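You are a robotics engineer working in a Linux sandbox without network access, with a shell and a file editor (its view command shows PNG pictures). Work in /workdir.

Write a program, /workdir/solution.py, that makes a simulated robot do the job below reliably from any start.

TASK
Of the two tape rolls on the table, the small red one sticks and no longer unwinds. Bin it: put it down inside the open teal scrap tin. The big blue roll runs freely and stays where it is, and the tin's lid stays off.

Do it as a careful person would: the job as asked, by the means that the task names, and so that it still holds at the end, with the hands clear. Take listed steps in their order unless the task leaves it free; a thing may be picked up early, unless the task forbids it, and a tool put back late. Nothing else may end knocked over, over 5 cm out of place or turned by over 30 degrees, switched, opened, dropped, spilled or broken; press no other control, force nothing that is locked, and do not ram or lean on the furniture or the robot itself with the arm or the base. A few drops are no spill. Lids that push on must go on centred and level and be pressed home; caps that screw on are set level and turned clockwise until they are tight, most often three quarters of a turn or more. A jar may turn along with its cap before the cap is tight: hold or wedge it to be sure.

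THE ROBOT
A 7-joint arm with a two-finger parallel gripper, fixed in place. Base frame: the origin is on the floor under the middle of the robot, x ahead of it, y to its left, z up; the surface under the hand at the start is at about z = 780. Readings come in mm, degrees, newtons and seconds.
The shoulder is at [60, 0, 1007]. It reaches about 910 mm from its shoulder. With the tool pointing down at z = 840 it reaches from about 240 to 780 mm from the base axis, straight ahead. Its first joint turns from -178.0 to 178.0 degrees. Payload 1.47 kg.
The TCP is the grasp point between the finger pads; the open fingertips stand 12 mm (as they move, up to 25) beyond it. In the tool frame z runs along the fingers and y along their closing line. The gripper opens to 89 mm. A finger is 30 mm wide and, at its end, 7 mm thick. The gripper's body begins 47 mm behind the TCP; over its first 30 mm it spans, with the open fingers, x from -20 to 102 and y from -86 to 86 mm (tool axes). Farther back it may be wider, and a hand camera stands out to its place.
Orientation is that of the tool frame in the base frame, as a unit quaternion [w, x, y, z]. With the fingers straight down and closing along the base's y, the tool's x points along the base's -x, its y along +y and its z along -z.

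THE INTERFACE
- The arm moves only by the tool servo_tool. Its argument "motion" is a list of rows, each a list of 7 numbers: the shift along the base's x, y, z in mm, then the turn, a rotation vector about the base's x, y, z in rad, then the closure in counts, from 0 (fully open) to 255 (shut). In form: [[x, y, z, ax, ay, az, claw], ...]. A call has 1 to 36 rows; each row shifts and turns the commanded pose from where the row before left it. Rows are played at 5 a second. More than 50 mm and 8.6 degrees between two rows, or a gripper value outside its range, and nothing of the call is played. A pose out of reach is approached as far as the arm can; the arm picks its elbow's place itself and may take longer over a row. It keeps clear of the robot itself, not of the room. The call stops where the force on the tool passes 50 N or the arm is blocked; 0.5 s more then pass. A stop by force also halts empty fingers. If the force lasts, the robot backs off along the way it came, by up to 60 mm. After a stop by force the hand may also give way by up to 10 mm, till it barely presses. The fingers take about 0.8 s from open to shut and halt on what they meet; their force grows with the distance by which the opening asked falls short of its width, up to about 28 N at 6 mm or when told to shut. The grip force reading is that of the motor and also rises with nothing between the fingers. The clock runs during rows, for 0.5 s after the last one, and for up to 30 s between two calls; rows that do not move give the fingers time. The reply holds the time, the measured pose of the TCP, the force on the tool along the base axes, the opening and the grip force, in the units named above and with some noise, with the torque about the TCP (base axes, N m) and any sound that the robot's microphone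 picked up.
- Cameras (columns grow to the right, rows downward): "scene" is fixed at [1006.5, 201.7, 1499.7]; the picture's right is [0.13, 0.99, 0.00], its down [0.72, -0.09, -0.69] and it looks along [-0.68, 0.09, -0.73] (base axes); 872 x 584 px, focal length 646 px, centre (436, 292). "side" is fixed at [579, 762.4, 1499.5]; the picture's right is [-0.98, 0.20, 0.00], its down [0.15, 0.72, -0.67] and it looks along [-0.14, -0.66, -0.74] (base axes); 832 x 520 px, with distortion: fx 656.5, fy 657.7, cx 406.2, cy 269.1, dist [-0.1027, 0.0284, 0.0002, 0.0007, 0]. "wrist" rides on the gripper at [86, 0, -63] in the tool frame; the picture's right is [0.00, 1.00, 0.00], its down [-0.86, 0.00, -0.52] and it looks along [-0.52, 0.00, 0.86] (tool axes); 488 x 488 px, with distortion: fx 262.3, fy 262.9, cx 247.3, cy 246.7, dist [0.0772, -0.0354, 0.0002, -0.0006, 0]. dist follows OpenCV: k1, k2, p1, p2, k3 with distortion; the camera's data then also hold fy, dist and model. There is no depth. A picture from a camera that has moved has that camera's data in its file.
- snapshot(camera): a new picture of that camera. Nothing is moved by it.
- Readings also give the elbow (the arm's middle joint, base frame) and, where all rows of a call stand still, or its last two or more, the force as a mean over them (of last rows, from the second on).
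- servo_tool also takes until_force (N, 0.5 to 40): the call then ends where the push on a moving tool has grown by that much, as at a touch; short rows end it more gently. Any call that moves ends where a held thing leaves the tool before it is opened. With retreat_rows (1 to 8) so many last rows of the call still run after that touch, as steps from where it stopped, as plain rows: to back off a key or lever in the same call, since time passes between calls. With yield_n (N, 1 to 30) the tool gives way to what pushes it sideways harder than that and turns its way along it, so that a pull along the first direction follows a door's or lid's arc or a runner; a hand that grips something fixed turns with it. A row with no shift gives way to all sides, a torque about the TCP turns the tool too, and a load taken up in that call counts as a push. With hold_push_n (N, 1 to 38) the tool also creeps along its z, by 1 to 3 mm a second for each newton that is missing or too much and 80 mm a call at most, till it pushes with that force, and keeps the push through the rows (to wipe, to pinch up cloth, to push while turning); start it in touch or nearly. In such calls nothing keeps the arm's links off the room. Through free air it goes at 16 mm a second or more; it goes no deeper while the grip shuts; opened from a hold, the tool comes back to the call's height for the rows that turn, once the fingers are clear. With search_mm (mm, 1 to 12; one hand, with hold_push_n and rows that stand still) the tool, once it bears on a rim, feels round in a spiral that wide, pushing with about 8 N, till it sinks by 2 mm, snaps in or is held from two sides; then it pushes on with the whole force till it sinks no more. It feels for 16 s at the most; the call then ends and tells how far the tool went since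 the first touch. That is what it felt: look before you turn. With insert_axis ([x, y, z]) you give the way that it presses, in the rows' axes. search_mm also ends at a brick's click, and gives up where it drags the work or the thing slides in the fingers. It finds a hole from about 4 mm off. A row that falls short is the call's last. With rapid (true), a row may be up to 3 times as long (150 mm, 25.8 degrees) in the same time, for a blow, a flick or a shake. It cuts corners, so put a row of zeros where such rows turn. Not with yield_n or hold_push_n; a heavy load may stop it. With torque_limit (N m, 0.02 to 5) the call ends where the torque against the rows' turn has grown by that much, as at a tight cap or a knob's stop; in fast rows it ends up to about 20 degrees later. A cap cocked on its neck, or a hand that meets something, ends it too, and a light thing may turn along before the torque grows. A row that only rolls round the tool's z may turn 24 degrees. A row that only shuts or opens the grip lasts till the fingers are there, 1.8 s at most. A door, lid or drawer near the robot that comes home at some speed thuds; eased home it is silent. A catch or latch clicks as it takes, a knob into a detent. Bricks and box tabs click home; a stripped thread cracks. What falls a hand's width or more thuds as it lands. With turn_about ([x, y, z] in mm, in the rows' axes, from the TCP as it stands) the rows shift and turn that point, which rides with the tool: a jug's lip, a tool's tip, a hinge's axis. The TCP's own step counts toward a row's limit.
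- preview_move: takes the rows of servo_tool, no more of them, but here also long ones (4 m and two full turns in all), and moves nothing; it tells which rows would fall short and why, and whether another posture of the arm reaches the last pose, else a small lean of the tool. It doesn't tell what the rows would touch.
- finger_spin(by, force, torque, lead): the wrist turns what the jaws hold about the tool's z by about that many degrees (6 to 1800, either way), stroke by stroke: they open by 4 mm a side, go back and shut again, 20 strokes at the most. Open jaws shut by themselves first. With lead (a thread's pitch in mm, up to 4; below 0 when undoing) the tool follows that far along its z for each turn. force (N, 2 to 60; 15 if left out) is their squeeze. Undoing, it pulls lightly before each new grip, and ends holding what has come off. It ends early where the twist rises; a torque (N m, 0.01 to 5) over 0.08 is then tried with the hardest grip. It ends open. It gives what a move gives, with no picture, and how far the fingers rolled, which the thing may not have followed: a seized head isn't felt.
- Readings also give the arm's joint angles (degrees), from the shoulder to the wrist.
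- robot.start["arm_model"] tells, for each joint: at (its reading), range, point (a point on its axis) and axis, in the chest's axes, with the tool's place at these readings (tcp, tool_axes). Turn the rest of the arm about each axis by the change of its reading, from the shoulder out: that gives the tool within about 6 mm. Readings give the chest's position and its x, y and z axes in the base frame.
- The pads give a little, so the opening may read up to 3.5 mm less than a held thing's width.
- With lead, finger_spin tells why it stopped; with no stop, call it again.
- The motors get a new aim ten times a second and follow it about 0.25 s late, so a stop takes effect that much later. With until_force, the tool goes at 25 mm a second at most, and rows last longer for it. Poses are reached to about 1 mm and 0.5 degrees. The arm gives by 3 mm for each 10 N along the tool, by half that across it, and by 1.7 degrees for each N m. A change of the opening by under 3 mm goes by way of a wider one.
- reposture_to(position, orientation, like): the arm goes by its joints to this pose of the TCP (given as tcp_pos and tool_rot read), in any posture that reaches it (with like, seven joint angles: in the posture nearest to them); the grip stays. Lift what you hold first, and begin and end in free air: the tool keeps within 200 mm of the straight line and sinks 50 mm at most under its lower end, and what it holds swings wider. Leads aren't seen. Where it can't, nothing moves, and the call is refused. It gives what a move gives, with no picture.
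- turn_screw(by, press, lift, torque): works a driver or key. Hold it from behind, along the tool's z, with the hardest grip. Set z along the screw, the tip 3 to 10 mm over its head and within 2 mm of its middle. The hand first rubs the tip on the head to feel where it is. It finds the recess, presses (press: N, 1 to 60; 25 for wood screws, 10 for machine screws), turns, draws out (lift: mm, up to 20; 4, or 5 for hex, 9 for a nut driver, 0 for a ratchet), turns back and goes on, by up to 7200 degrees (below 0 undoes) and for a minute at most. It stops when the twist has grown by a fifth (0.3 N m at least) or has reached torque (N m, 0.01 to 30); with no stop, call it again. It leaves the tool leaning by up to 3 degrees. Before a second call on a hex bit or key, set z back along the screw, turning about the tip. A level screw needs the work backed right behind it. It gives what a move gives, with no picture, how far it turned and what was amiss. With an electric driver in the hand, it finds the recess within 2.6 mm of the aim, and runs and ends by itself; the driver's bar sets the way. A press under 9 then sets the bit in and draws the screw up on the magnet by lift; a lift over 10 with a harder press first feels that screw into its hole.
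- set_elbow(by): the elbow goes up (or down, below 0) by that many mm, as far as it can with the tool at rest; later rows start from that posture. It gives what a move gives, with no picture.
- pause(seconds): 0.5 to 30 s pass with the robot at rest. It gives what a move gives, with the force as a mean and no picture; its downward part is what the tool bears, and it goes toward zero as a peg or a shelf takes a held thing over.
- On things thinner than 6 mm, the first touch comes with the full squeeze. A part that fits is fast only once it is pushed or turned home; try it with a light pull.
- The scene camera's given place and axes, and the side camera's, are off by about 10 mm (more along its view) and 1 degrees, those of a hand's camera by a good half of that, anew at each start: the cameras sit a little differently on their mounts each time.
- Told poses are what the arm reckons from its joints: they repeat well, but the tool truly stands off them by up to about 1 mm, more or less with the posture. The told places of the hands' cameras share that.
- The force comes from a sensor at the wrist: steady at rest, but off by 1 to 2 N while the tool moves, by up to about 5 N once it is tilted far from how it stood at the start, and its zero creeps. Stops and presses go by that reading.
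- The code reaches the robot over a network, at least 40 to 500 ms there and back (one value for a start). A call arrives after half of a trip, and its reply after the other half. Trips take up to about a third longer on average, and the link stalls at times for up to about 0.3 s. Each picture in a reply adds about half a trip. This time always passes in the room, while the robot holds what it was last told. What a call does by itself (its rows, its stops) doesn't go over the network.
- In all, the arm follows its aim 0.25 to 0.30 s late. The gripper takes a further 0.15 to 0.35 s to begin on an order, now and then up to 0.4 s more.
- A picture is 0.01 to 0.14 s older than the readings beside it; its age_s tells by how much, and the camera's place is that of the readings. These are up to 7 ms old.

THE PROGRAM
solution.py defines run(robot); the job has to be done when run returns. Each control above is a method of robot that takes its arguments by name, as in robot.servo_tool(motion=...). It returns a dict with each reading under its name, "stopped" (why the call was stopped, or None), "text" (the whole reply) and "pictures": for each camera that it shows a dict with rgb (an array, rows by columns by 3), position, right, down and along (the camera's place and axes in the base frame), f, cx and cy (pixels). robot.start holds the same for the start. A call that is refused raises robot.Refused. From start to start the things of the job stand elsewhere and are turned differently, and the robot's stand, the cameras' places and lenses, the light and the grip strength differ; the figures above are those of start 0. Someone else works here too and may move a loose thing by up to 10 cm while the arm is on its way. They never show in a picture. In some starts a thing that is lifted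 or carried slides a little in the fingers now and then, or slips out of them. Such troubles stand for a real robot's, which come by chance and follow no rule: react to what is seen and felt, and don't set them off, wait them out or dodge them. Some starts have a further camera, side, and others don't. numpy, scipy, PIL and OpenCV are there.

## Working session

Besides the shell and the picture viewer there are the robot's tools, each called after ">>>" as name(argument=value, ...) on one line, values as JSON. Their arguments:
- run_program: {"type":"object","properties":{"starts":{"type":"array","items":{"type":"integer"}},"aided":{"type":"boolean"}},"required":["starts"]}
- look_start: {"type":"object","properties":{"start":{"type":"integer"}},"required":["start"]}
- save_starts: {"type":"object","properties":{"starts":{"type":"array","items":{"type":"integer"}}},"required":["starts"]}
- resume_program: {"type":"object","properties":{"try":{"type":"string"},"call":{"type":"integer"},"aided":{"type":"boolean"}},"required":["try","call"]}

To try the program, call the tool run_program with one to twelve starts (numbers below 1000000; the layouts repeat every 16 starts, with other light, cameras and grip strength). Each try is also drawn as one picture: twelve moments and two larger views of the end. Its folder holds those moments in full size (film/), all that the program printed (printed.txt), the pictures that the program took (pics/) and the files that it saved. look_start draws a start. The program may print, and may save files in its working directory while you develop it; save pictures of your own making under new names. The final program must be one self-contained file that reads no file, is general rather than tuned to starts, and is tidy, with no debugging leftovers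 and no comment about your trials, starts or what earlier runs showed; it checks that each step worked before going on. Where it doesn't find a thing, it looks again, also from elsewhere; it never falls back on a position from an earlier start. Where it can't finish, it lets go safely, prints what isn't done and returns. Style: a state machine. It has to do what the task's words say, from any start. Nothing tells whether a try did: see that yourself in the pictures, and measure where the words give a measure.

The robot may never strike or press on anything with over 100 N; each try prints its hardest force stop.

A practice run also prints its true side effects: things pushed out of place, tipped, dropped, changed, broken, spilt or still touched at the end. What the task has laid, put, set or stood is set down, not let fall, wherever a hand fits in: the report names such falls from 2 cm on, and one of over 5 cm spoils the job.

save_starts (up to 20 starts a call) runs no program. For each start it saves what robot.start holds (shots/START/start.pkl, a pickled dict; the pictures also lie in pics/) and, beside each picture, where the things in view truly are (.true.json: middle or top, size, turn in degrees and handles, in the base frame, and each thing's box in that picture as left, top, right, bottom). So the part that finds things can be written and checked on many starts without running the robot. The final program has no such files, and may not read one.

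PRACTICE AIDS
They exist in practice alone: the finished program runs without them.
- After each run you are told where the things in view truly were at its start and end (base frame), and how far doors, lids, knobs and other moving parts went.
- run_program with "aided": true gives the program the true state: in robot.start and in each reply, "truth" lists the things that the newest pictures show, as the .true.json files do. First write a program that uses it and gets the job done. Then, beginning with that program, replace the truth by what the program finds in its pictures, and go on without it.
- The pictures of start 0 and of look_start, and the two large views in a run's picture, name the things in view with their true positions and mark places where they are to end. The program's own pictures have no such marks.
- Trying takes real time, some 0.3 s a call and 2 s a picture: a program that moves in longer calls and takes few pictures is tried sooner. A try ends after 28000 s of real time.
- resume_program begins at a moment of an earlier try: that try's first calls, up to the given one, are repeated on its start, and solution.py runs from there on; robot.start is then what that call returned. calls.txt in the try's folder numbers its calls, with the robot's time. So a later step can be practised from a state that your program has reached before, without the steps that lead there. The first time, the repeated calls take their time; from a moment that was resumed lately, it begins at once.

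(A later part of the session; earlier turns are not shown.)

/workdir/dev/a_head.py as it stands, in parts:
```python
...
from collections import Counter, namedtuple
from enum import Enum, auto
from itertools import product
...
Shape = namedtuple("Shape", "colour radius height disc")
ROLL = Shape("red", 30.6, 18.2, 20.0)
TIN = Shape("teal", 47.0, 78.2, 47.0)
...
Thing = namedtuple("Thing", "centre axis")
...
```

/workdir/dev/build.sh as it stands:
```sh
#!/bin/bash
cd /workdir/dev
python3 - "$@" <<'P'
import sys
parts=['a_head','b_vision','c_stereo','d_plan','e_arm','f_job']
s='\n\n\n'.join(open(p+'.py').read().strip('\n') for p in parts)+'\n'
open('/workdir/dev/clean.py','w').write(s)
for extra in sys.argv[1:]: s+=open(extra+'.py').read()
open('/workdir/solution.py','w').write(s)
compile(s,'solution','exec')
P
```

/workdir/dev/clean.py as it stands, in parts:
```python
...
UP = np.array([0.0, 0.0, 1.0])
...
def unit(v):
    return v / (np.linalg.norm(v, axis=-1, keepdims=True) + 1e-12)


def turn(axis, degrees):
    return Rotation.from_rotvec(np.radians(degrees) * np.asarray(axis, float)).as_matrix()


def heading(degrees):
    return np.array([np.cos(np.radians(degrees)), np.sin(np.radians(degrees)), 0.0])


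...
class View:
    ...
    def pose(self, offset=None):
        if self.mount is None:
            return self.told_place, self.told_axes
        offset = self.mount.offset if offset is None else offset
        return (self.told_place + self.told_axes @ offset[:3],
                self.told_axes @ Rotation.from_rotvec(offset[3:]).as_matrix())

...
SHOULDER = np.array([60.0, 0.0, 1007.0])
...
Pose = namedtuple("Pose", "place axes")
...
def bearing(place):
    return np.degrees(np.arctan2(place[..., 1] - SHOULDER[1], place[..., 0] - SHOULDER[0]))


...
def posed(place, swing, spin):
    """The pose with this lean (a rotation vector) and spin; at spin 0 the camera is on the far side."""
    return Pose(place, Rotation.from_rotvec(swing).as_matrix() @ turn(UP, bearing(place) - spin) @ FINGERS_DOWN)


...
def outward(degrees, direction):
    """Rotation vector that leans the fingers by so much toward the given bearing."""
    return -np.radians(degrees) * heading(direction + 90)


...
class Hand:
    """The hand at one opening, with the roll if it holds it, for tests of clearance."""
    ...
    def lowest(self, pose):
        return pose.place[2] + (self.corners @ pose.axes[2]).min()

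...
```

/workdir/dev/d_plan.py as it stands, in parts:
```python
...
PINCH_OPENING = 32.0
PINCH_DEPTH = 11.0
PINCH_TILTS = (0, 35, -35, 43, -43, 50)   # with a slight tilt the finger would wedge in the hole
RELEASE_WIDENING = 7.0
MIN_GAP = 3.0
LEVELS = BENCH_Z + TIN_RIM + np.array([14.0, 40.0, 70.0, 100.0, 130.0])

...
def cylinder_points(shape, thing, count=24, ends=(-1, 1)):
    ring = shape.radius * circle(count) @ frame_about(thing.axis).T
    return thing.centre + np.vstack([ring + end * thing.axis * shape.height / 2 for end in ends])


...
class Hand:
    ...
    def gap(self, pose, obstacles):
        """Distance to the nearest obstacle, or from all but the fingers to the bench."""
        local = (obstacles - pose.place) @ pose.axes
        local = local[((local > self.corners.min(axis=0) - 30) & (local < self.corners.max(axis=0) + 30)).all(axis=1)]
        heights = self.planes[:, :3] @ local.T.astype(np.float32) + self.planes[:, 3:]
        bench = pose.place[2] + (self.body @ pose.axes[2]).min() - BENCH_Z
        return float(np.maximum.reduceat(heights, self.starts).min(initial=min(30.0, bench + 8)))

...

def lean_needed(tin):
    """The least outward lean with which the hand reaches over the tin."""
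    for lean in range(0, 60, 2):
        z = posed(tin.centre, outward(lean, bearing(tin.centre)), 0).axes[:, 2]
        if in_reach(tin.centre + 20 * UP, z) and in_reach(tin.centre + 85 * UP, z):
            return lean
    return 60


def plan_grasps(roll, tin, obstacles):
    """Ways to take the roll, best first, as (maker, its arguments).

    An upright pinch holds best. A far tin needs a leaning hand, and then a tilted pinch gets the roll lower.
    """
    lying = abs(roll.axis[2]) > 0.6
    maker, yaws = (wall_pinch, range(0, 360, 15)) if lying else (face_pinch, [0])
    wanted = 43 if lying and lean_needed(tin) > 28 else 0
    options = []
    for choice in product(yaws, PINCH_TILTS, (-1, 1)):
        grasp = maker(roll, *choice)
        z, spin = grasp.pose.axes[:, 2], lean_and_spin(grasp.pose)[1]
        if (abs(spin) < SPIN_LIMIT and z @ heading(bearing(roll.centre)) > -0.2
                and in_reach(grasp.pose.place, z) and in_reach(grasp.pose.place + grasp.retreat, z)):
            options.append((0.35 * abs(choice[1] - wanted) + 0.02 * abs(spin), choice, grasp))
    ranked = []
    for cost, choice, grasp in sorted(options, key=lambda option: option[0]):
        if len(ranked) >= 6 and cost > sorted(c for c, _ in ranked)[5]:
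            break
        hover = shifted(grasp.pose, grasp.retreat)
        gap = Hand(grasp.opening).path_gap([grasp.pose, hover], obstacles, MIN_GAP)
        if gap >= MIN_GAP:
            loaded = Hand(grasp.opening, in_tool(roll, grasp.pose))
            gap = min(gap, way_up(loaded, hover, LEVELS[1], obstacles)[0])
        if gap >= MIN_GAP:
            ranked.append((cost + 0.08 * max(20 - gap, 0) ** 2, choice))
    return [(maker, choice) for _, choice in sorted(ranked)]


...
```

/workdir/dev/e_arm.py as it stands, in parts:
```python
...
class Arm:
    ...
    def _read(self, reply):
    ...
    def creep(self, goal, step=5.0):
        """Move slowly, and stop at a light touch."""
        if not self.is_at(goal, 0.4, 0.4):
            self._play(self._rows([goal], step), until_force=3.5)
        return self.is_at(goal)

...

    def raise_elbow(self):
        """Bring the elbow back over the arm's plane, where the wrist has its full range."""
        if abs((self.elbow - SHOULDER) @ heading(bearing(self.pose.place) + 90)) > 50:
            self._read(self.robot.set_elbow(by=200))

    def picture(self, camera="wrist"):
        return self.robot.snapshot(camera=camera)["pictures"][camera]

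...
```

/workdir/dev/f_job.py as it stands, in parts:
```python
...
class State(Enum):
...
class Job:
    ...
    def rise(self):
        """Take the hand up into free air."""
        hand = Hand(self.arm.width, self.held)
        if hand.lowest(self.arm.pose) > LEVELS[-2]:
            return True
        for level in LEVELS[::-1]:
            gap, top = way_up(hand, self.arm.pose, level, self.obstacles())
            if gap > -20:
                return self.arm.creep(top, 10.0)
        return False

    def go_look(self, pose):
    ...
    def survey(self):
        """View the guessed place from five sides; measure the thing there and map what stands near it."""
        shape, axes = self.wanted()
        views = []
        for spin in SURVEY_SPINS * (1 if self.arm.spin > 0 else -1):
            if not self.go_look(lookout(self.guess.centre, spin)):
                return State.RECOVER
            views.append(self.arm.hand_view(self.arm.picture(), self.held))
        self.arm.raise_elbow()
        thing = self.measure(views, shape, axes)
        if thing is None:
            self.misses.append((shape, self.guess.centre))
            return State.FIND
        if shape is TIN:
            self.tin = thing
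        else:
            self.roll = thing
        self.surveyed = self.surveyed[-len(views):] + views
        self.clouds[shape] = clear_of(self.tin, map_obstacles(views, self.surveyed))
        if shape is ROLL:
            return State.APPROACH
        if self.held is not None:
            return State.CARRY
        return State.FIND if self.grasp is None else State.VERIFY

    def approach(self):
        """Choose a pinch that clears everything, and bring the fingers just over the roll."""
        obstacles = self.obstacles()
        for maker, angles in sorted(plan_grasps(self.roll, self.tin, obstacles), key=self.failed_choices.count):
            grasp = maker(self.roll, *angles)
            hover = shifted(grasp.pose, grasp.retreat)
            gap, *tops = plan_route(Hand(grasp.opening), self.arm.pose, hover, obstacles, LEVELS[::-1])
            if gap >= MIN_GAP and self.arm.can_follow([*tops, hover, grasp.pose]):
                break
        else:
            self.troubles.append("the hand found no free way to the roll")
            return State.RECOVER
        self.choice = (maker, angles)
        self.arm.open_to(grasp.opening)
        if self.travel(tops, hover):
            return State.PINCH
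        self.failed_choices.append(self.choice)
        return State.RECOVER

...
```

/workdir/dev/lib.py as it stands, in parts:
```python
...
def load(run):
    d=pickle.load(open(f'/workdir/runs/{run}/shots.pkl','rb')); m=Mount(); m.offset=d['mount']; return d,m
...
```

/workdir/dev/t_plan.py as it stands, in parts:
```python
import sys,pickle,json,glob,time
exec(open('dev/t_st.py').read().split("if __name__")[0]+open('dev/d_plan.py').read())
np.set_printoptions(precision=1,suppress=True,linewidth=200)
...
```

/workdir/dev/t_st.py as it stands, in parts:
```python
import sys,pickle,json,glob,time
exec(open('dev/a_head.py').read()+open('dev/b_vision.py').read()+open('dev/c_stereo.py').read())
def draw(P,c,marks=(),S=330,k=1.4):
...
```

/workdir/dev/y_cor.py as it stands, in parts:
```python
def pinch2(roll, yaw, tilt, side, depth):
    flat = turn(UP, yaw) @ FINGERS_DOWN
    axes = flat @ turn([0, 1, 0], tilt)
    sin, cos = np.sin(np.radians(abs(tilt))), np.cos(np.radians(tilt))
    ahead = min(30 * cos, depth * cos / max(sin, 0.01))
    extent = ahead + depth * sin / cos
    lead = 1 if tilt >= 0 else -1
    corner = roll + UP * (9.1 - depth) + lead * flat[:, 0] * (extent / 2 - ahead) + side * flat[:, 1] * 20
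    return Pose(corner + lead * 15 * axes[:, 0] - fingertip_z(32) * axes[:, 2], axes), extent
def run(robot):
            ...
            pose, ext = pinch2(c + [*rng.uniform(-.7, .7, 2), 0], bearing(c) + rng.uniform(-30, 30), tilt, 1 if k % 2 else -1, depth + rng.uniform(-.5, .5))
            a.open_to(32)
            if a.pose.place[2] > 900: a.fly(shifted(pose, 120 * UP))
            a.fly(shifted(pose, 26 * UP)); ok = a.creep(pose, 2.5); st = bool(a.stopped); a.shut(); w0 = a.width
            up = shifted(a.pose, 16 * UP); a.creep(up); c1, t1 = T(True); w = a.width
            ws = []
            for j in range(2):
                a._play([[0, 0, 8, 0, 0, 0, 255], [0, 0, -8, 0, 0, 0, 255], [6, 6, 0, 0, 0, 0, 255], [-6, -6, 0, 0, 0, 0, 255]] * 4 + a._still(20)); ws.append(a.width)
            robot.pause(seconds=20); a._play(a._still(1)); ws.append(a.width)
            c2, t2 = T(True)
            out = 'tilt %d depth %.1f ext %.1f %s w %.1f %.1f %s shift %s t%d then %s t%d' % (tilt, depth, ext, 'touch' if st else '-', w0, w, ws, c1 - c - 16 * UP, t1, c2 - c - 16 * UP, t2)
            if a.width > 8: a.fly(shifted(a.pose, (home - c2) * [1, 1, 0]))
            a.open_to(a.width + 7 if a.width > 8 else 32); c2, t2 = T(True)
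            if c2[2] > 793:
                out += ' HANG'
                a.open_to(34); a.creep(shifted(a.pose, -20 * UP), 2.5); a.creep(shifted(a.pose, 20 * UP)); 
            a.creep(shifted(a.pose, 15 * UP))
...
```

```bash
cd /workdir/dev; sed -n '/^RELEASE/,$p' ../runs/014_start15/log.txt | grep -v cpu | cut -c1-260
```

```text
RELEASE
  #44 servo 5 - t 84.5 [691.5, 345.8, 838.5] F [0.1, -0.1, 0.0] w 24.1 0.0 j [ 172  -71 -109   70  -75   68   76]  
  #45 servo 3 G t 85.9 [691.5, 345.2, 844.4] F [-0.2, -0.4, -0.5] w 24.1 0.1 j [ 172  -70 -108   70  -74   69   76]  
  #46 servo 5 - t 88.0 [691.4, 345.9, 843.5] F [0.1, -0.3, -0.4] w 32.9 0.2 j [ 172  -70 -108   69  -74   69   76]  
  #47 servo 16 G t 91.9 [691.4, 345.7, 924.1] F [0.0, -0.2, -0.4] w 32.9 0.0 j [ 174  -65 -105   64  -70   76   73]  
  #48 snap wrist [('insul', [677.0, 339.0, 793.0], 0), ('scrap', [688.0, 336.0, 820.0], 0)]
   hang (0.17410237973744028, array([-24,   6]))
VERIFY
  #49 servo 10 G t 94.6 [691.8, 344.6, 963.8] F [0.0, 0.0, -0.2] w 32.9 0.1 j [175 -70 -91  59 -81  87  72]  
RECOVER
  #50 servo 6 G t 95.5 [691.8, 344.0, 968.3] F [0.1, -0.1, -0.3] w 32.9 0.1 j [175 -70 -91  59 -81  87  72]  
VERIFY
  #51 servo 6 G t 96.4 [691.5, 343.0, 972.6] F [0.2, 0.0, -0.4] w 32.9 0.2 j [175 -69 -91  58 -80  88  72]  
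RECOVER
  #52 servo 5 G t 97.4 [691.4, 342.1, 977.1] F [0.3, -0.1, -0.4] w 32.9 0.0 j [176 -68 -93  58 -78  87  72]  
VERIFY
  #53 servo 5 G t 98.3 [691.6, 342.2, 982.2] F [0.0, 0.0, -0.2] w 32.9 0.1 j [176 -67 -93  57 -78  88  71]  
RECOVER
  #54 servo 4 G t 99.2 [691.4, 340.8, 985.2] F [0.1, 0.0, -0.3] w 32.9 0.2 j [176 -67 -93  57 -78  88  71]  
VERIFY
  #55 servo 4 G t 100.1 [690.7, 340.1, 989.9] F [0.2, -0.2, -0.3] w 32.9 0.1 j [175 -67 -92  58 -78  87  72]  
RECOVER
  #56 servo 4 G t 101.0 [690.2, 339.6, 993.1] F [0.1, 0.1, -0.2] w 32.9 0.0 j [175 -66 -92  58 -78  88  72]  
VERIFY
  #57 servo 5 - t 103.9 [690.1, 339.6, 993.4] F [0.0, 0.1, -0.1] w 88.8 0.0 j [175 -66 -92  58 -78  88  71]  
  #58 servo 11 - t 106.8 [561.4, 266.9, 1025.5] F [0.0, -0.1, -0.3] w 88.8 0.0 j [129 -68 -71 119 -87  70  49]  
  #59 snap wrist [('insul', [677.0, 339.0, 793.0], 0), ('scrap', [688.0, 336.0, 820.0], 0)]
   fit teal [686.7 335.8 819.8] d [-0.8  0.7 -0. ] ax [  0   0 100] sh [93] 
   red area 2404
```

```bash
cd /workdir/dev; grep -v cpu ../runs/014_start15/log.txt | sed -n '1,/^RELEASE/p' | grep -v snap | sed 's/ F \[[^]]*\]//' | cut -c1-150; for s in 4 5 1 9 8 7; do echo == $s; grep -A1 -E '^(LOWER|LIFT)' ../runs/014_start$s/log.txt | grep -o 'j \[.*\]'; done
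```

```text
FIND
   guess [693.4 335.8 819.1]
SURVEY
  #1 servo 17 - t 4.4 [565.5, 268.7, 1024.7] w 88.8 0.1 j [122 -45 -79 120 -70  49 -65]  
  #3 servo 9 - t 7.2 [567.4, 267.9, 1024.8] w 88.8 0.0 j [120 -38 -81 120 -63  43 -13]  
  #5 servo 9 - t 9.9 [565.3, 268.2, 1025.1] w 88.8 0.0 j [117 -30 -82 122 -54  36  37]  
  #7 servo 9 - t 12.7 [566.2, 268.5, 1025.2] w 88.8 0.1 j [113 -18 -81 123 -38  29  82]  
  #9 servo 9 - t 15.5 [566.5, 268.1, 1025.3] w 88.8 0.0 j [104 -10 -74 124 -21  25 125]  
   fit teal [686.6 334.9 819.8] d [1.7 7.  0.7] ax [  0   0 100] sh [94 94 91 93 94] [ 2.3 -5.6 -0.5  0.1  0.2  0. ]
FIND
   guess [793.4 164.8 789.1]
SURVEY
  #14 servo 8 - t 22.6 [632.1, 128.6, 1025.6] w 88.8 0.0 j [103  -9 -89 122 -20  25 124]  
  #16 servo 9 - t 25.4 [632.2, 128.4, 1024.5] w 88.8 0.1 j [105 -19 -88 120 -40  29  83]  
  #18 servo 9 - t 28.2 [632.1, 128.6, 1024.9] w 88.8 0.0 j [108 -30 -86 118 -54  37  36]  
  #20 servo 9 - t 30.9 [631.4, 129.3, 1024.8] w 88.8 0.0 j [109 -39 -84 117 -64  44 -14]  
  #22 servo 9 - t 33.7 [632.5, 127.5, 1024.8] w 88.8 0.0 j [111 -47 -81 116 -72  50 -65]  
  #24 set_e 0 - t 35.8 [632.7, 127.4, 1025.2] w 88.8 0.0 j [ 102   -6  -88  122  -13   23 -101]  
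   fit red [802.3 174.2 788.6] d [ 0.5 -0.1 -0. ] ax [ -2  -1 100] sh [99 98 90 97 98] 
   fit red [801.9 174.1 789.1] d [ 0.8 -0.1 -0. ] ax [ -1  -1 100] sh [99 97 90 96 98] [ 2.3 -6.1 -0.6  0.   0.2  0. ]
APPROACH
  #25 preview every row is in reach
  #26 servo 5 - t 42.5 [632.6, 127.7, 1025.2] w 32.9 0.0 j [ 102   -6  -88  122  -13   23 -101]  
  #27 servo 1 G t 43.5 [632.6, 127.7, 1025.2] w 32.9 0.0 j [ 102   -6  -88  122  -13   23 -101]  
  #28 servo 17 - t 47.6 [791.4, 193.5, 1018.8] w 32.9 0.0 j [ 165  -41 -136   75  -41   42   21]  
  #29 servo 18 G t 55.5 [791.3, 193.5, 839.0] w 32.9 0.1 j [ 164  -56 -139   81  -64   27   38]  
   choice wall_pinch (15, 35, -1)
PINCH
   fit red [801.3 173.9 789.8] d [-0.6 -0.2  0.7] ax [  0   1 100] sh [100  97  86  95  97 100] [ 2.5 -7.2  0.3 -0.1  0.2 -0.1]
  #31 servo 1 G t 56.8 [790.3, 193.8, 838.9] w 32.9 0.1 j [ 164  -56 -140   81  -65   26   39]  
  #32 servo 9 G t 59.2 [790.0, 194.0, 817.4] w 32.9 0.2 j [ 164  -59 -138   80  -70   27   41]  
  #33 servo 6 - t 61.7 [790.0, 193.9, 817.4] w 15.9 28.2 j [ 164  -59 -138   80  -70   27   41]  
   held [-11.2  22.   26.1] [ 57.   0. -82.] base [801.3 173.9 789.8] []
LIFT
  #34 servo 5 G t 63.4 [789.8, 194.1, 840.4] w 15.9 28.5 j [ 162  -57 -135   81  -68   29   39]  
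   held [-11.1  22.9  25.4] [ 61.   3. -79.] base [801.  173.2 813.4] [100]
CARRY
  #36 preview would fall short: row 14 (row 14: joint 1 at its end (1 is at the shoulder); short by 4.0 mm and 1.0 degrees; another posture of the arm
  #37 preview every row is in reach
  #38 servo 10 G t 70.5 [789.3, 193.9, 937.1] w 15.9 28.0 j [ 158  -51 -127   80  -61   38   32]  
  #39 servo 9 - t 73.0 [691.4, 345.3, 952.7] w 15.9 27.8 j [ 175  -64 -104   61  -69   79   72]  
  #40 servo 3 G t 74.8 [690.9, 344.6, 922.8] w 15.9 28.1 j [ 174  -65 -105   65  -70   76   73]  
   placing lean 15 spin 46 roll [-6. -6. 15.] slope 27 low 2.2
AIM
   fit teal [687.4 335.1 819.8] d [0.9 0.2 0. ] ax [  0   0 100] sh [93] 
  #42 servo 1 G t 76.1 [691.3, 345.1, 922.8] w 15.9 27.7 j [ 174  -65 -105   64  -70   76   72]  
   held [-11.2  22.8  25.3] [ 60.   4. -80.] base [680.9 328.8 892.6] [94]
LOWER
  #43 servo 29 G t 82.6 [691.4, 345.7, 838.3] w 15.9 27.9 j [ 172  -71 -109   70  -75   68   76]  
RELEASE
== 4
j [ 30  56 -29  60  25  71 -11]
j [ 53  52 -26  68  30  58  15]
== 5
j [ 44  56 -16  56  14  70   0]
j [ 49  26 -14 105  17  57 -13]
== 1
j [-132  -48  153   87   56   20  -43]
j [-127  -68  146   47   35   46  -27]
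== 9
j [ 48  61 -10  60  -1  24  17]
j [ 31  38   4  92  17  30 -15]
== 8
j [ 77  41   0 100  34  -5 -33]
j [ 77  71 -13  43  34  27  -4]
== 7
j [  7  48  28  89 -53  17  37]
j [ 22  43  11  93 -34  11  29]
j [ 20  42  13  93 -38  11  31]
j [-12  28  32 112  -9  33   3]
```

View /workdir/runs/014_start15/film.png

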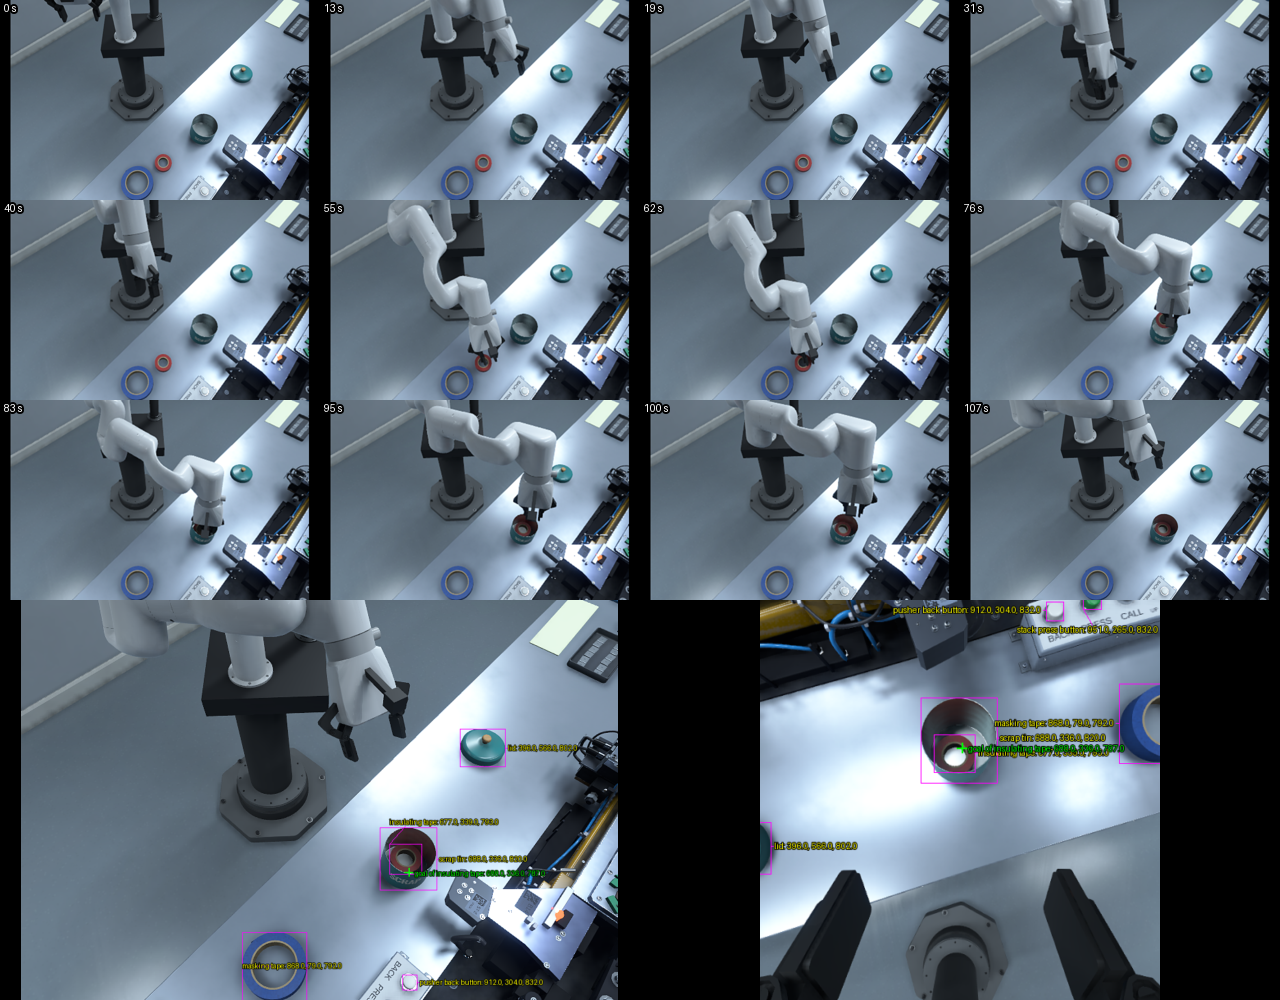

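```bash
cd /workdir/dev; cat > t_fk.py <<'E'
exec(open('/workdir/dev/lib.py').read())
for s in range(16):
    st=pickle.load(open(f'/workdir/shots/{s}/start.pkl','rb')); print(s,st['tcp_pos'],st['joint angles'],list(st['pictures']))
st=pickle.load(open(f'/workdir/shots/15/start.pkl','rb')); M=st['arm_model']; print(M)
E
python3 t_fk.py; for r in ../runs/01[014]_*; do echo $r $(grep -B3 -m1 '^APPROACH' $r/log.txt | grep -o 'j \[.*\]' | tail -1) $(grep -A1 -m1 '^LIFT' $r/log.txt | grep -o 'j \[.*\]'); done
```

```text
0 [389.7, 365.2, 1084.6] [47.9, 2.7, 0.0, 94.4, 0.0, 82.8, -132.1] ['scene', 'wrist', 'side']
1 [421.0, 1.0, 1099.9] [-79.2, -47.1, 49.5, 114.4, 34.3, 98.7, 145.1] ['scene', 'wrist', 'side']
2 [388.2, 53.2, 1081.9] [76.2, -46.1, -43.2, 122.5, -29.6, 94.0, -139.2] ['scene', 'wrist', 'side']
3 [268.9, 419.3, 1167.1] [61.3, 1.6, 2.3, 81.9, -0.1, 96.5, -116.5] ['scene', 'wrist', 'side']
4 [313.0, 297.8, 1155.7] [49.2, -14.4, 0.3, 100.8, 0.1, 93.6, -130.3] ['scene', 'wrist', 'side']
5 [289.4, 386.1, 1147.7] [58.2, -3.6, 1.0, 91.2, 0.1, 92.4, -120.8] ['scene', 'wrist', 'side']
6 [180.3, 307.9, 1112.6] [67.8, -27.7, 0.6, 119.2, 0.3, 88.5, -111.7] ['scene', 'wrist', 'side']
7 [380.7, 91.7, 1071.2] [68.0, -38.2, -36.8, 125.2, -21.8, 87.2, -141.3] ['scene', 'wrist', 'side']
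8 [151.2, 460.8, 1113.5] [78.5, -1.0, 0.3, 94.0, 0.0, 87.0, -101.2] ['scene', 'wrist', 'side']
9 [359.7, 61.9, 1087.0] [75.2, -49.3, -38.6, 125.3, -28.5, 96.4, -135.6] ['scene', 'wrist', 'side']
10 [359.7, 245.2, 1176.6] [41.1, -14.0, -1.5, 96.9, -0.4, 96.9, -140.4] ['scene', 'wrist', 'side']
11 [377.9, 102.8, 1177.9] [82.9, -36.2, -39.1, 103.5, -22.7, 105.0, -136.5] ['scene', 'wrist', 'side']
12 [461.5, -40.9, 1155.8] [100.1, -54.7, -53.2, 93.9, -47.0, 116.6, -143.1] ['scene', 'wrist', 'side']
13 [423.4, -180.7, 1175.3] [-45.4, -10.9, 16.1, 93.7, 3.0, 96.8, 150.8] ['scene', 'wrist', 'side']
14 [181.1, 354.7, 1115.9] [70.3, -19.1, 0.7, 111.7, 0.2, 87.5, -109.0] ['scene', 'wrist', 'side']
15 [458.8, -60.7, 1178.6] [100.4, -53.3, -52.6, 88.4, -47.4, 120.2, -146.3] ['scene', 'wrist', 'side']
{'at': [100.37, -53.31, -52.56, 88.44, -47.38, 120.24, -146.29], 'range': [[-175.0, 175.0], [-116.0, 118.0], [-175.0, 175.0], [-3.0, 181.0], [-175.0, 175.0], [-95.0, 178.0], [-175.0, 175.0]], 'point': [[60.0, 0.0, 0.0], [60.0, 0.0, 0.0], [102.3, -231.1, 175.1], [139.8, -204.9, 200.7], [395.9, -103.1, 418.4], [395.9, -103.1, 418.4], [459.0, -60.9, 321.4]], 'axis': [[0.0, 0.0, 1.0], [-0.9837, -0.1799, 0.0], [0.1443, -0.7888, 0.5975], [-0.6834, 0.3572, 0.6367], [0.7193, 0.4785, 0.5036], [-0.5546, 0.8321, 0.0014], [-0.0008, 0.0012, -1.0]], 'slides': [False, False, False, False, False, False, False], 'tcp': [458.9, -60.7, 171.6], 'tool_axes': [[-1.0, 0.0005, 0.0008], [0.0005, 1.0, 0.0012], [-0.0008, 0.0012, -1.0]]}
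../runs/010_start0 j [ 45 31 -22 110 39 19 -37]
../runs/010_start1 j [-135 -47 156 84 22 27 0]
../runs/010_start13 j [-49 30 -2 106 38 27 114]
../runs/010_start3 j [ 36 28 -4 114 21 12 -32]
../runs/010_start7 j [ 14 51 31 79 -46 34 33]
../runs/010_start8 j [ 87 44 -17 88 24 25 -18]
../runs/011_start11 j [ 41 34 -16 94 11 54 6]
../runs/011_start12 j [ 49 44 -8 76 -11 70 123]
../runs/011_start14 j [ 45 46 -37 80 30 63 -12]
../runs/011_start15 j [ 171 -63 -135 60 -47 54 19]
../runs/011_start7 j [ 10 67 45 45 -42 79 -20]
../runs/011_start9 j [41 64 7 45 -8 54 2]
../runs/014_start1 j [-132 -48 153 87 56 20 -43]
../runs/014_start10 j [ 46 45 -24 78 18 62 -10]
../runs/014_start15 j [ 162 -57 -135 81 -68 29 39]
../runs/014_start4 j [ 30 56 -29 60 25 71 -11]
../runs/014_start5 j [ 44 56 -16 56 14 70 0]
../runs/014_start7 j [ 7 48 28 89 -53 17 37]
../runs/014_start8 j [ 77 41 0 100 34 -5 -33]
../runs/014_start9 j [ 48 61 -10 60 -1 24 17]
```

```bash
cd /workdir/dev; sed -i 's/^CONFIGS.*/CONFIGS = [(43, 11, 4), (43, 13, 4), (35, 11, 4), (35, 12.5, 4), (50, 12, 2), (39, 12, 4)]/; s/robot.pause(seconds=20)/robot.pause(seconds=5)/' y_cor.py; sed -i 's/side \* flat\[:, 1\] \* 20$/side * flat[:, 1] * (30.6 + np.sqrt(324 - extent ** 2 \/ 4)) \/ 2/' y_cor.py; grep -n 'corner =' y_cor.py; ./build.sh y_cor
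```

```text
10:    corner = roll + UP * (9.1 - depth) + lead * flat[:, 0] * (extent / 2 - ahead) + side * flat[:, 1] * (30.6 + np.sqrt(324 - extent ** 2 / 4)) / 2
```

>>> run_program(starts=[0,4], aided=true)

```text
start 0: the program ran to its end; ended at 819 s after 343 calls; force stops 0; side effects: none; picture: runs/015_start0/film.png
truly, at the start (base frame, mm): insulating tape middle [664.0, 233.0, 789.0], turned -130.0 degrees; scrap tin middle [511.0, 398.0, 820.0], turned 98.0 degrees; lid middle [396.0, 566.0, 802.0], turned -45.0 degrees
truly, at the end (base frame, mm): insulating tape middle [665.0, 234.0, 789.0], turned -110.0 degrees; scrap tin middle [511.0, 398.0, 820.0], turned 98.0 degrees; masking tape middle [858.0, 90.0, 792.0], turned -45.0 degrees; pusher back button middle [912.0, 304.0, 832.0], slid to -0.0 (shut 0.0, open 5.0); stack press button middle [951.0, 266.0, 832.0], slid to -0.0 (shut 0.0, open 5.0); cell call button middle [990.0, 227.0, 832.0], slid to -0.0 (shut 0.0, open 5.0); clamp switch middle [1038.0, 179.0, 838.0], turned to -45.0 degrees (shut -45.0, open 45.0); lid middle [396.0, 566.0, 802.0], turned -45.0 degrees
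truly, parts that move: pusher back button slides from 0 (shut) to 5 (open) mm: -0 at the start, -0 to -0 on the way, -0 at the end; stack press button slides from 0 (shut) to 5 (open) mm: -0 at the start, -0 to -0 on the way, -0 at the end; cell call button slides from 0 (shut) to 5 (open) mm: -0 at the start, -0 to -0 on the way, -0 at the end; clamp switch turns from -45 (shut) to 45 (open) degrees: -45 at the start, -45 to -45 on the way, -45 at the end; middle cupboard right door turns from 0 (shut) to 110 (open) degrees: 0 at the start, 0 to 0 on the way, 0 at the end; main switch turns from -90 (shut) to 0 (open) degrees: 0 at the start, 0 to 0 on the way, 0 at the end

start 4: the program ran to its end; ended at 846 s after 352 calls; force stops 0; side effects: none; picture: runs/015_start4/film.png
truly, at the start (base frame, mm): insulating tape middle [724.0, 156.0, 789.0], turned -161.0 degrees; scrap tin middle [616.0, 429.0, 820.0], turned 37.0 degrees
truly, at the end (base frame, mm): insulating tape middle [722.0, 154.0, 789.0], turned -138.0 degrees; scrap tin middle [616.0, 429.0, 820.0], turned 37.0 degrees; masking tape middle [846.0, 267.0, 792.0], turned -45.0 degrees; pusher back button middle [947.0, 340.0, 832.0], slid to -0.0 (shut 0.0, open 5.0); stack press button middle [986.0, 301.0, 832.0], slid to -0.0 (shut 0.0, open 5.0); cell call button middle [1025.0, 262.0, 832.0], slid to -0.0 (shut 0.0, open 5.0); main switch middle [1048.0, -93.0, 852.0], turned to 0.0 degrees (shut -90.0, open 0.0); middle cupboard right door middle [673.0, 203.0, 429.0], turned to 0.0 degrees (shut 0.0, open 110.0)
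truly, parts that move: pusher back button slides from 0 (shut) to 5 (open) mm: -0 at the start, -0 to -0 on the way, -0 at the end; stack press button slides from 0 (shut) to 5 (open) mm: -0 at the start, -0 to -0 on the way, -0 at the end; cell call button slides from 0 (shut) to 5 (open) mm: -0 at the start, -0 to -0 on the way, -0 at the end; clamp switch turns from -45 (shut) to 45 (open) degrees: -45 at the start, -45 to -45 on the way, -45 at the end; main switch turns from -90 (shut) to 0 (open) degrees: 0 at the start, 0 to 0 on the way, 0 at the end; middle cupboard right door turns from 0 (shut) to 110 (open) degrees: 0 at the start, 0 to 0 on the way, 0 at the end
```

```bash
cat /workdir/runs/015_start0/log.txt; echo; cat /workdir/runs/015_start4/log.txt
```

```text
tilt 43 depth 11.0 ext 21.2 - w 0.0 0.0 [0.0, 0.0, 0.0] shift [ 16.  -90.  -16.1] t0 then [ 16.  -90.  -16.1] t0
tilt 43 depth 11.0 ext 21.2 - w 15.9 0.0 [0.0, 0.0, 0.0] shift [ -5.    2.  -16.1] t0 then [ -5.    2.  -16.1] t0
tilt 43 depth 11.0 ext 21.4 - w 17.1 17.1 [17.1, 17.1, 16.8] shift [-1.   1.   0.9] t1 then [-1.   1.   0.9] t1
tilt 43 depth 11.0 ext 22.3 - w 16.5 16.5 [16.5, 0.0, 0.0] shift [0.  0.  0.9] t0 then [  4.    5.  -16.1] t0
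tilt 43 depth 13.0 ext 25.4 - w 18.3 18.3 [16.5, 0.0, 0.0] shift [0.  0.  0.9] t0 then [  1.   -2.  -16.1] t0
tilt 43 depth 13.0 ext 26.6 - w 18.3 18.3 [18.0, 0.0, 0.0] shift [-1.   0.   0.9] t0 then [ -2.    4.  -16.1] t0
tilt 43 depth 13.0 ext 26.5 - w 18.3 18.3 [18.3, 18.3, 18.3] shift [ 0.   1.  -0.1] t0 then [0.  1.  0.9] t0
tilt 43 depth 13.0 ext 26.8 - w 19.7 19.7 [19.7, 19.7, 19.7] shift [-1.   0.  -0.1] t1 then [-2.   0.   0.9] t1
tilt 35 depth 11.0 ext 23.2 - w 16.8 16.8 [16.8, 16.8, 16.5] shift [ 0.   1.  -0.1] t1 then [-1.   1.  -0.1] t1
tilt 35 depth 11.0 ext 23.3 - w 17.1 17.1 [16.8, 16.8, 16.8] shift [0.  0.  0.9] t0 then [0.  0.  0.9] t0
tilt 35 depth 11.0 ext 23.4 - w 17.1 17.1 [17.1, 0.0, 0.0] shift [0.  0.  0.9] t1 then [ -3.  -12.  -16.1] t0
tilt 35 depth 11.0 ext 22.8 - w 16.8 16.8 [16.8, 16.8, 16.8] shift [-1.   0.  -0.1] t0 then [-1.   0.  -0.1] t0
tilt 35 depth 12.5 ext 26.5 - w 18.8 17.1 [17.1, 17.1, 17.1] shift [-3.  -1.  -1.1] t5 then [-3.  -1.  -2.1] t5
tilt 35 depth 12.5 ext 27.6 - w 19.7 19.7 [19.7, 19.7, 19.7] shift [ 1.   0.  -0.1] t0 then [ 1.   0.  -0.1] t0
tilt 35 depth 12.5 ext 26.0 - w 18.8 18.8 [15.1, 15.1, 15.1] shift [ 1.   0.  -0.1] t0 then [-1.  -2.  -4.1] t3
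tilt 35 depth 12.5 ext 25.8 - w 17.1 0.0 [0.0, 0.0, 0.0] shift [ -1.    3.  -16.1] t0 then [ -1.    3.  -16.1] t0
tilt 50 depth 12.0 ext 24.3 - w 17.7 17.7 [17.7, 17.7, 17.7] shift [0.  0.  0.9] t1 then [ 0.   1.  -0.1] t1
tilt 50 depth 12.0 ext 25.3 - w 18.0 18.0 [18.0, 18.0, 18.0] shift [-1.   1.  -0.1] t0 then [-1.   1.  -0.1] t0
tilt 39 depth 12.0 ext 24.5 - w 16.5 16.5 [16.5, 0.0, 0.0] shift [ 0.  -1.   0.9] t0 then [  1.   -6.  -16.1] t0
tilt 39 depth 12.0 ext 24.6 - w 18.8 18.8 [17.1, 0.0, 0.0] shift [ 0.  -1.  -0.1] t0 then [ -6.    1.  -16.1] t0
tilt 39 depth 12.0 ext 25.1 - w 18.8 18.8 [18.8, 18.8, 18.8] shift [-1.   0.   0.9] t0 then [-1.   0.  -0.1] t0
tilt 39 depth 12.0 ext 25.2 - w 18.0 18.0 [18.0, 18.0, 18.0] shift [-2.  -1.  -0.1] t0 then [-2.   0.  -0.1] t0

tilt 43 depth 11.0 ext 21.2 - w 16.0 16.0 [16.0, 16.0, 16.0] shift [-2.   2.  -0.1] t0 then [-1.   2.  -0.1] t0
tilt 43 depth 11.0 ext 21.2 - w 16.3 16.3 [16.3, 16.3, 16.3] shift [0.  1.  0.9] t0 then [0.  1.  0.9] t0
tilt 43 depth 11.0 ext 21.4 - w 16.3 16.3 [16.3, 16.0, 16.0] shift [0.  1.  0.9] t0 then [-1.   1.   0.9] t0
tilt 43 depth 11.0 ext 22.3 - w 16.0 16.0 [16.0, 16.0, 16.0] shift [-1.   1.  -0.1] t0 then [-1.   1.  -0.1] t0
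tilt 43 depth 13.0 ext 25.4 - w 16.7 16.7 [16.7, 16.7, 16.7] shift [ 0.   1.  -0.1] t0 then [ 0.   1.  -0.1] t0
tilt 43 depth 13.0 ext 26.6 - w 18.4 18.1 [18.1, 18.1, 18.1] shift [ 0.   2.  -0.1] t2 then [ 0.   2.  -0.1] t2
tilt 43 depth 13.0 ext 26.5 - w 18.1 18.1 [18.1, 17.7, 17.7] shift [-2.   2.  -0.1] t0 then [-1.   2.  -0.1] t1
tilt 43 depth 13.0 ext 26.8 - w 19.2 19.2 [19.2, 19.2, 19.2] shift [-1.   1.   0.9] t1 then [-1.   1.  -0.1] t1
tilt 35 depth 11.0 ext 23.2 - w 17.3 17.3 [17.3, 17.3, 17.3] shift [ 0.   2.  -0.1] t1 then [ 0.   2.  -0.1] t1
tilt 35 depth 11.0 ext 23.3 - w 18.1 18.1 [18.1, 18.1, 18.1] shift [-1.   2.  -0.1] t0 then [-1.   2.  -0.1] t0
tilt 35 depth 11.0 ext 23.4 - w 18.1 18.1 [18.1, 18.1, 18.1] shift [ 0.   1.  -0.1] t0 then [ 0.   2.  -0.1] t0
tilt 35 depth 11.0 ext 22.8 - w 16.7 16.7 [16.7, 16.7, 16.7] shift [ 0.  -1.  -0.1] t0 then [ 0.  -1.  -0.1] t0
tilt 35 depth 12.5 ext 26.5 - w 19.6 19.6 [19.2, 19.2, 19.2] shift [-1.   1.  -0.1] t1 then [-1.   0.  -0.1] t1
tilt 35 depth 12.5 ext 27.6 - w 19.9 18.8 [18.8, 18.8, 18.8] shift [-1.   1.  -1.1] t2 then [-1.   2.  -1.1] t2
tilt 35 depth 12.5 ext 26.0 - w 18.8 18.4 [18.4, 18.4, 18.4] shift [ 0.   1.  -0.1] t1 then [-1.   2.  -1.1] t3
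tilt 35 depth 12.5 ext 25.8 - w 19.9 16.0 [16.0, 16.0, 16.0] shift [-4.   0.  -3.1] t7 then [-3.   0.  -2.1] t6
tilt 50 depth 12.0 ext 24.3 - w 17.3 17.3 [17.3, 16.7, 16.7] shift [-1.   2.  -1.1] t0 then [-1.   2.  -1.1] t1
tilt 50 depth 12.0 ext 25.3 - w 17.3 16.7 [16.7, 16.3, 16.3] shift [ 0.   2.  -1.1] t2 then [ 0.   2.  -1.1] t2
tilt 39 depth 12.0 ext 24.5 - w 17.3 17.3 [17.3, 16.7, 16.7] shift [-1.   2.  -0.1] t1 then [-1.   2.  -0.1] t1
tilt 39 depth 12.0 ext 24.6 - w 18.8 16.7 [16.7, 16.7, 16.7] shift [-1.  -1.  -1.1] t5 then [-2.  -1.  -1.1] t5
tilt 39 depth 12.0 ext 25.1 - w 18.1 18.1 [18.1, 18.1, 18.1] shift [-2.   1.  -0.1] t0 then [-1.   1.  -0.1] t0
tilt 39 depth 12.0 ext 25.2 - w 18.8 18.8 [18.8, 18.8, 18.8] shift [-2.   0.  -0.1] t0 then [-2.   0.  -0.1] t0
```

```bash
cd /workdir/dev; cat > t_fk.py <<'E'
exec(open('/workdir/dev/lib.py').read())
import re
st=pickle.load(open(f'/workdir/shots/15/start.pkl','rb')); M=st['arm_model']
def fk(j):
    p=np.array(M['tcp']); R=np.array(M['tool_axes']).T
    for k in range(6,-1,-1):
        T=turn(unit(np.array(M['axis'][k])),j[k]-M['at'][k]); o=np.array(M['point'][k]); p=o+T@(p-o); R=T@R
    return Pose(p+[0,0,1007],R)
def ik(pose,like):
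    def r(v):
        q=fk([like[0],v[0],0,v[1],0,v[2],v[3]]); return np.r_[q.place-pose.place,300*Rotation.from_matrix(q.axes@pose.axes.T).as_rotvec()]
    v=least_squares(r,[like[1],like[3],like[5],like[6]]).x; return np.array([like[0],v[0],0,v[1],0,v[2],v[3]])
for d,z,lean in((600,1025,0),(620,1025,0),(580,1025,0),(640,1025,10),(560,1025,0)):
    print(d,z,lean,ik(posed(SHOULDER*[1,1,0]+d*heading(20)+z*UP,outward(lean,20),0),[20,20,0,80,0,70,0]))
for f in sorted(glob.glob('/workdir/runs/01[014]_*/log.txt')):
    L=open(f).read().split('\nAPPROACH')[0].split('\n'); l=[x for x in L if ' servo ' in x][-1]
    j=np.array(re.search(r' j \[(.*?)\]',l).group(1).split(),float); a=fk(j); b=bearing(a.place)
    g=posed(SHOULDER*[1,1,0]+600*heading(b)+1025*UP,np.zeros(3),0); jg=ik(g,[b,20,0,80,0,70,0])
    P=[fk(j+t*(jg-j)) for t in np.linspace(0,1,21)]; H=Hand(88)
    X=np.array([p.place for p in P]); line=a.place+np.linspace(0,1,21)[:,None]*(g.place-a.place)
    print(f[14:26],j,'r0 %.0f dev %.0f low %.0f maxr %.0f'%(np.hypot(*(a.place-SHOULDER)[:2]),np.linalg.norm(X-line,axis=1).max(),min(H.lowest(p) for p in P),np.hypot(*(X-SHOULDER)[:,:2].T).max()))
E
python3 t_fk.py
```

```text
600 1025 0 [20.  25.5  0.  73.4  0.  81.  -0. ]
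620 1025 0 [20.  30.8  0.  65.4  0.  83.8 -0. ]
580 1025 0 [20.  20.8  0.  80.4  0.  78.8 -0. ]
640 1025 10 [20.  25.   0.  77.1  0.  68.  -0. ]
560 1025 0 [20.  16.4  0.  86.6  0.  77.  -0. ]
010_start0/l [ 42. -26. -22. 145. -21.  25. -94.] r0 465 dev 43 low 985 maxr 600
010_start1/l [-100.    2.  128.  123.   -4.   23.  112.] r0 582 dev 71 low 988 maxr 607
010_start13/ [-54. -19.   5. 141.   4.  23. 107.] r0 490 dev 23 low 985 maxr 600
010_start3/l [  48.  -20.  -18.  141.  -13.   24. -100.] r0 487 dev 30 low 983 maxr 600
010_start7/l [   1.    1.   28.  121.   -2.   23. -109.] r0 593 dev 18 low 985 maxr 613
010_start8/l [  88.   -5.  -18.  127.   -4.   22. -108.] r0 565 dev 18 low 989 maxr 605
011_start11/ [ 86. -51. -46. 145. -54.  54. -70.] r0 412 dev 121 low 988 maxr 600
011_start12/ [107. -44. -60. 137. -64.  45. -66.] r0 484 dev 147 low 983 maxr 600
011_start14/ [ 98. -55. -62. 136. -72.  56. -62.] r0 482 dev 181 low 983 maxr 600
011_start15/ [111. -47. -81. 116. -71.  51. -66.] r0 587 dev 232 low 985 maxr 600
011_start7/l [   4.    1.   25.  121.   -1.   23. -110.] r0 593 dev 17 low 985 maxr 613
011_start9/l [  28.   12.   12.  107.   -5.   26. -107.] r0 653 dev 17 low 987 maxr 653
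014_start1/l [-100.    2.  128.  124.   -4.   23.  112.] r0 578 dev 71 low 979 maxr 606
014_start10/ [ 63. -22. -37. 139. -28.  26. -90.] r0 494 dev 54 low 984 maxr 600
014_start15/ [111. -47. -81. 116. -72.  50. -65.] r0 590 dev 232 low 988 maxr 600
014_start4/l [ 43. -14. -29. 135. -16.  23. -98.] r0 521 dev 31 low 983 maxr 600
014_start5/l [  48.  -15.  -16.  137.   -9.   23. -103.] r0 511 dev 24 low 984 maxr 600
014_start7/l [   3.    1.   26.  120.   -1.   24. -109.] r0 595 dev 17 low 991 maxr 613
014_start8/l [  89.   -5.  -18.  127.   -4.   22. -107.] r0 565 dev 18 low 989 maxr 605
014_start9/l [  28.   12.   13.  107.   -5.   26. -107.] r0 653 dev 18 low 987 maxr 653
```

```bash
cd /workdir/dev; python3 - <<'E'
s=open('d_plan.py').read()
s=s.replace("PINCH_TILTS = (0, 35, -35, 43, -43, 50)   # with a slight tilt the finger would wedge in the hole\n","")
s=s.replace("PINCH_DEPTH = 11.0\n","""PINCH_DEPTH = 11.0
# Tilts of the fingers, best first. An upright finger nearly fills the roll's hole and can wedge there.
WALL_TILTS = (35, 43, 50, -35, -43, 0)
FACE_TILTS = (0, 15, -15, 30, -30, 45, -45)
""")
a,b=s.index('def lean_needed'),s.index('def plan_grasps')
s=s[:a]+s[b:]
old=s[s.index('def plan_grasps'):s.index("        grasp = maker(roll, *choice)")]
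new='''def plan_grasps(roll, obstacles):
    """Ways to take the roll, best first, as (maker, its arguments)."""
    lying = abs(roll.axis[2]) > 0.6
    maker, yaws, tilts = (wall_pinch, range(0, 360, 15), WALL_TILTS) if lying else (face_pinch, [0], FACE_TILTS)
    options = []
    for choice in product(yaws, tilts, (-1, 1)):
'''
s=s.replace(old,new)
s=s.replace("options.append((0.35 * abs(choice[1] - wanted) + 0.02 * abs(spin), choice, grasp))","options.append((tilts.index(choice[1]) ** 2 + 0.03 * abs(spin), choice, grasp))")
open('d_plan.py','w').write(s)

s=open('e_arm.py').read()
old=s[s.index('    def raise_elbow'):s.index('    def picture')]
new='''    def straighten(self):
        """From a lookout, stand the hand upright under a raised elbow; there the joints have most room."""
        out = bearing(self.pose.place)
        if abs((self.elbow - SHOULDER) @ heading(out + 90)) > 50:
            self._read(self.robot.set_elbow(by=200))
        goal = posed(SHOULDER + 600 * heading(out) + 20 * UP, np.zeros(3), 0.0)
        x, y, z, w = map(float, Rotation.from_matrix(goal.axes).as_quat())
        with suppress(self.robot.Refused):
            self._read(self.robot.reposture_to(position=goal.place.tolist(), orientation=[w, x, y, z],
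                                               like=[float(out), 25, 0, 73, 0, 81, 0]))

'''
s=s.replace(old,new)
open('e_arm.py','w').write(s)

s=open('a_head.py').read()
s=s.replace("from enum import","from contextlib import suppress\nfrom enum import")
open('a_head.py','w').write(s)

s=open('f_job.py').read()
s=s.replace("        self.arm.raise_elbow()\n","")
s=s.replace("""        if shape is ROLL:
            return State.APPROACH
        if self.held is not None:
            return State.CARRY
        return State.FIND if self.grasp is None else State.VERIFY
""","""        if shape is TIN and self.held is None:
            return State.FIND if self.grasp is None else State.VERIFY
        self.arm.straighten()
        return State.APPROACH if shape is ROLL else State.CARRY
""")
s=s.replace("plan_grasps(self.roll, self.tin, obstacles)","plan_grasps(self.roll, obstacles)")
s=s.replace("""                return self.arm.creep(top, 10.0)
        return False
""","""                return self.arm.creep(top, 10.0) or (not self.arm.stopped and hand.lowest(self.arm.pose) > LEVELS[1])
        return False
""")
open('f_job.py','w').write(s)
E
./build.sh z_debug
cat > t_adj.py <<'E'
exec(open('/workdir/dev/lib.py').read())
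BLUE=Shape('b',55,24,0)
for name,sh,z,gapd in (('tin',TIN,819.1,79),('blue',BLUE,792,87)):
  for dist in (420,560,700,780):
    c=SHOULDER*[1,1,0]+dist*heading(25)+z*UP; t=Thing(c,UP)
    obs=cylinder_points(sh,t,72,(-.5,0,.5,1)); row=[]
    for a in range(0,181,30):
        roll=Thing(c*[1,1,0]+gapd*heading(25+a)+789.1*UP,UP); t0=time.time(); G=plan_grasps(roll,obs)
        if G:
            g=G[0][0](roll,*G[0][1]); row.append('%d:%s g%.0f'%(a,G[0][1],Hand(32).gap(g.pose,obs)))
        else: row.append('%d: none'%a)
    print(name,dist,' | '.join(row),'%.1fs'%(time.time()-t0),flush=True)
E
python3 t_adj.py
```

```text
tin 420 0:(135, 35, 1) g10 | 30:(285, 35, -1) g16 | 60:(285, 35, -1) g10 | 90:(315, 43, -1) g12 | 120:(345, 43, -1) g12 | 150:(285, 35, 1) g10 | 180:(105, 43, -1) g8 0.2s
tin 560 0: none | 30:(300, 35, -1) g13 | 60:(300, 35, -1) g12 | 90:(315, 43, -1) g12 | 120:(345, 43, -1) g12 | 150:(0, 43, -1) g13 | 180:(330, 35, 1) g19 0.4s
tin 700 0: none | 30: none | 60:(330, 35, -1) g13 | 90:(330, 35, -1) g12 | 120:(345, 43, -1) g12 | 150:(15, 43, -1) g12 | 180:(345, 35, 1) g13 0.4s
tin 780 0: none | 30: none | 60: none | 90:(345, 35, -1) g16 | 120:(345, 43, -1) g12 | 150:(15, 43, -1) g12 | 180:(345, 35, 1) g13 0.4s
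blue 420 0:(30, 35, -1) g13 | 30:(15, 35, -1) g13 | 60:(30, 35, -1) g15 | 90:(0, 35, -1) g24 | 120:(105, 35, -1) g13 | 150:(120, 35, -1) g15 | 180:(300, 35, 1) g30 0.1s
blue 560 0:(30, 35, -1) g13 | 30:(15, 35, -1) g13 | 60:(30, 35, -1) g15 | 90:(30, 35, -1) g28 | 120:(30, 35, -1) g24 | 150:(45, 35, -1) g15 | 180:(75, 35, -1) g15 0.3s
blue 700 0:(30, 35, -1) g13 | 30:(15, 35, -1) g13 | 60:(30, 35, -1) g15 | 90:(30, 35, -1) g28 | 120:(30, 35, -1) g24 | 150:(45, 35, -1) g15 | 180:(75, 35, -1) g15 0.4s
blue 780 0:(30, 43, -1) g11 | 30:(15, 43, -1) g11 | 60:(30, 35, -1) g15 | 90:(30, 35, -1) g28 | 120:(30, 35, -1) g24 | 150:(45, 35, -1) g15 | 180:(75, 35, -1) g15 0.3s
```

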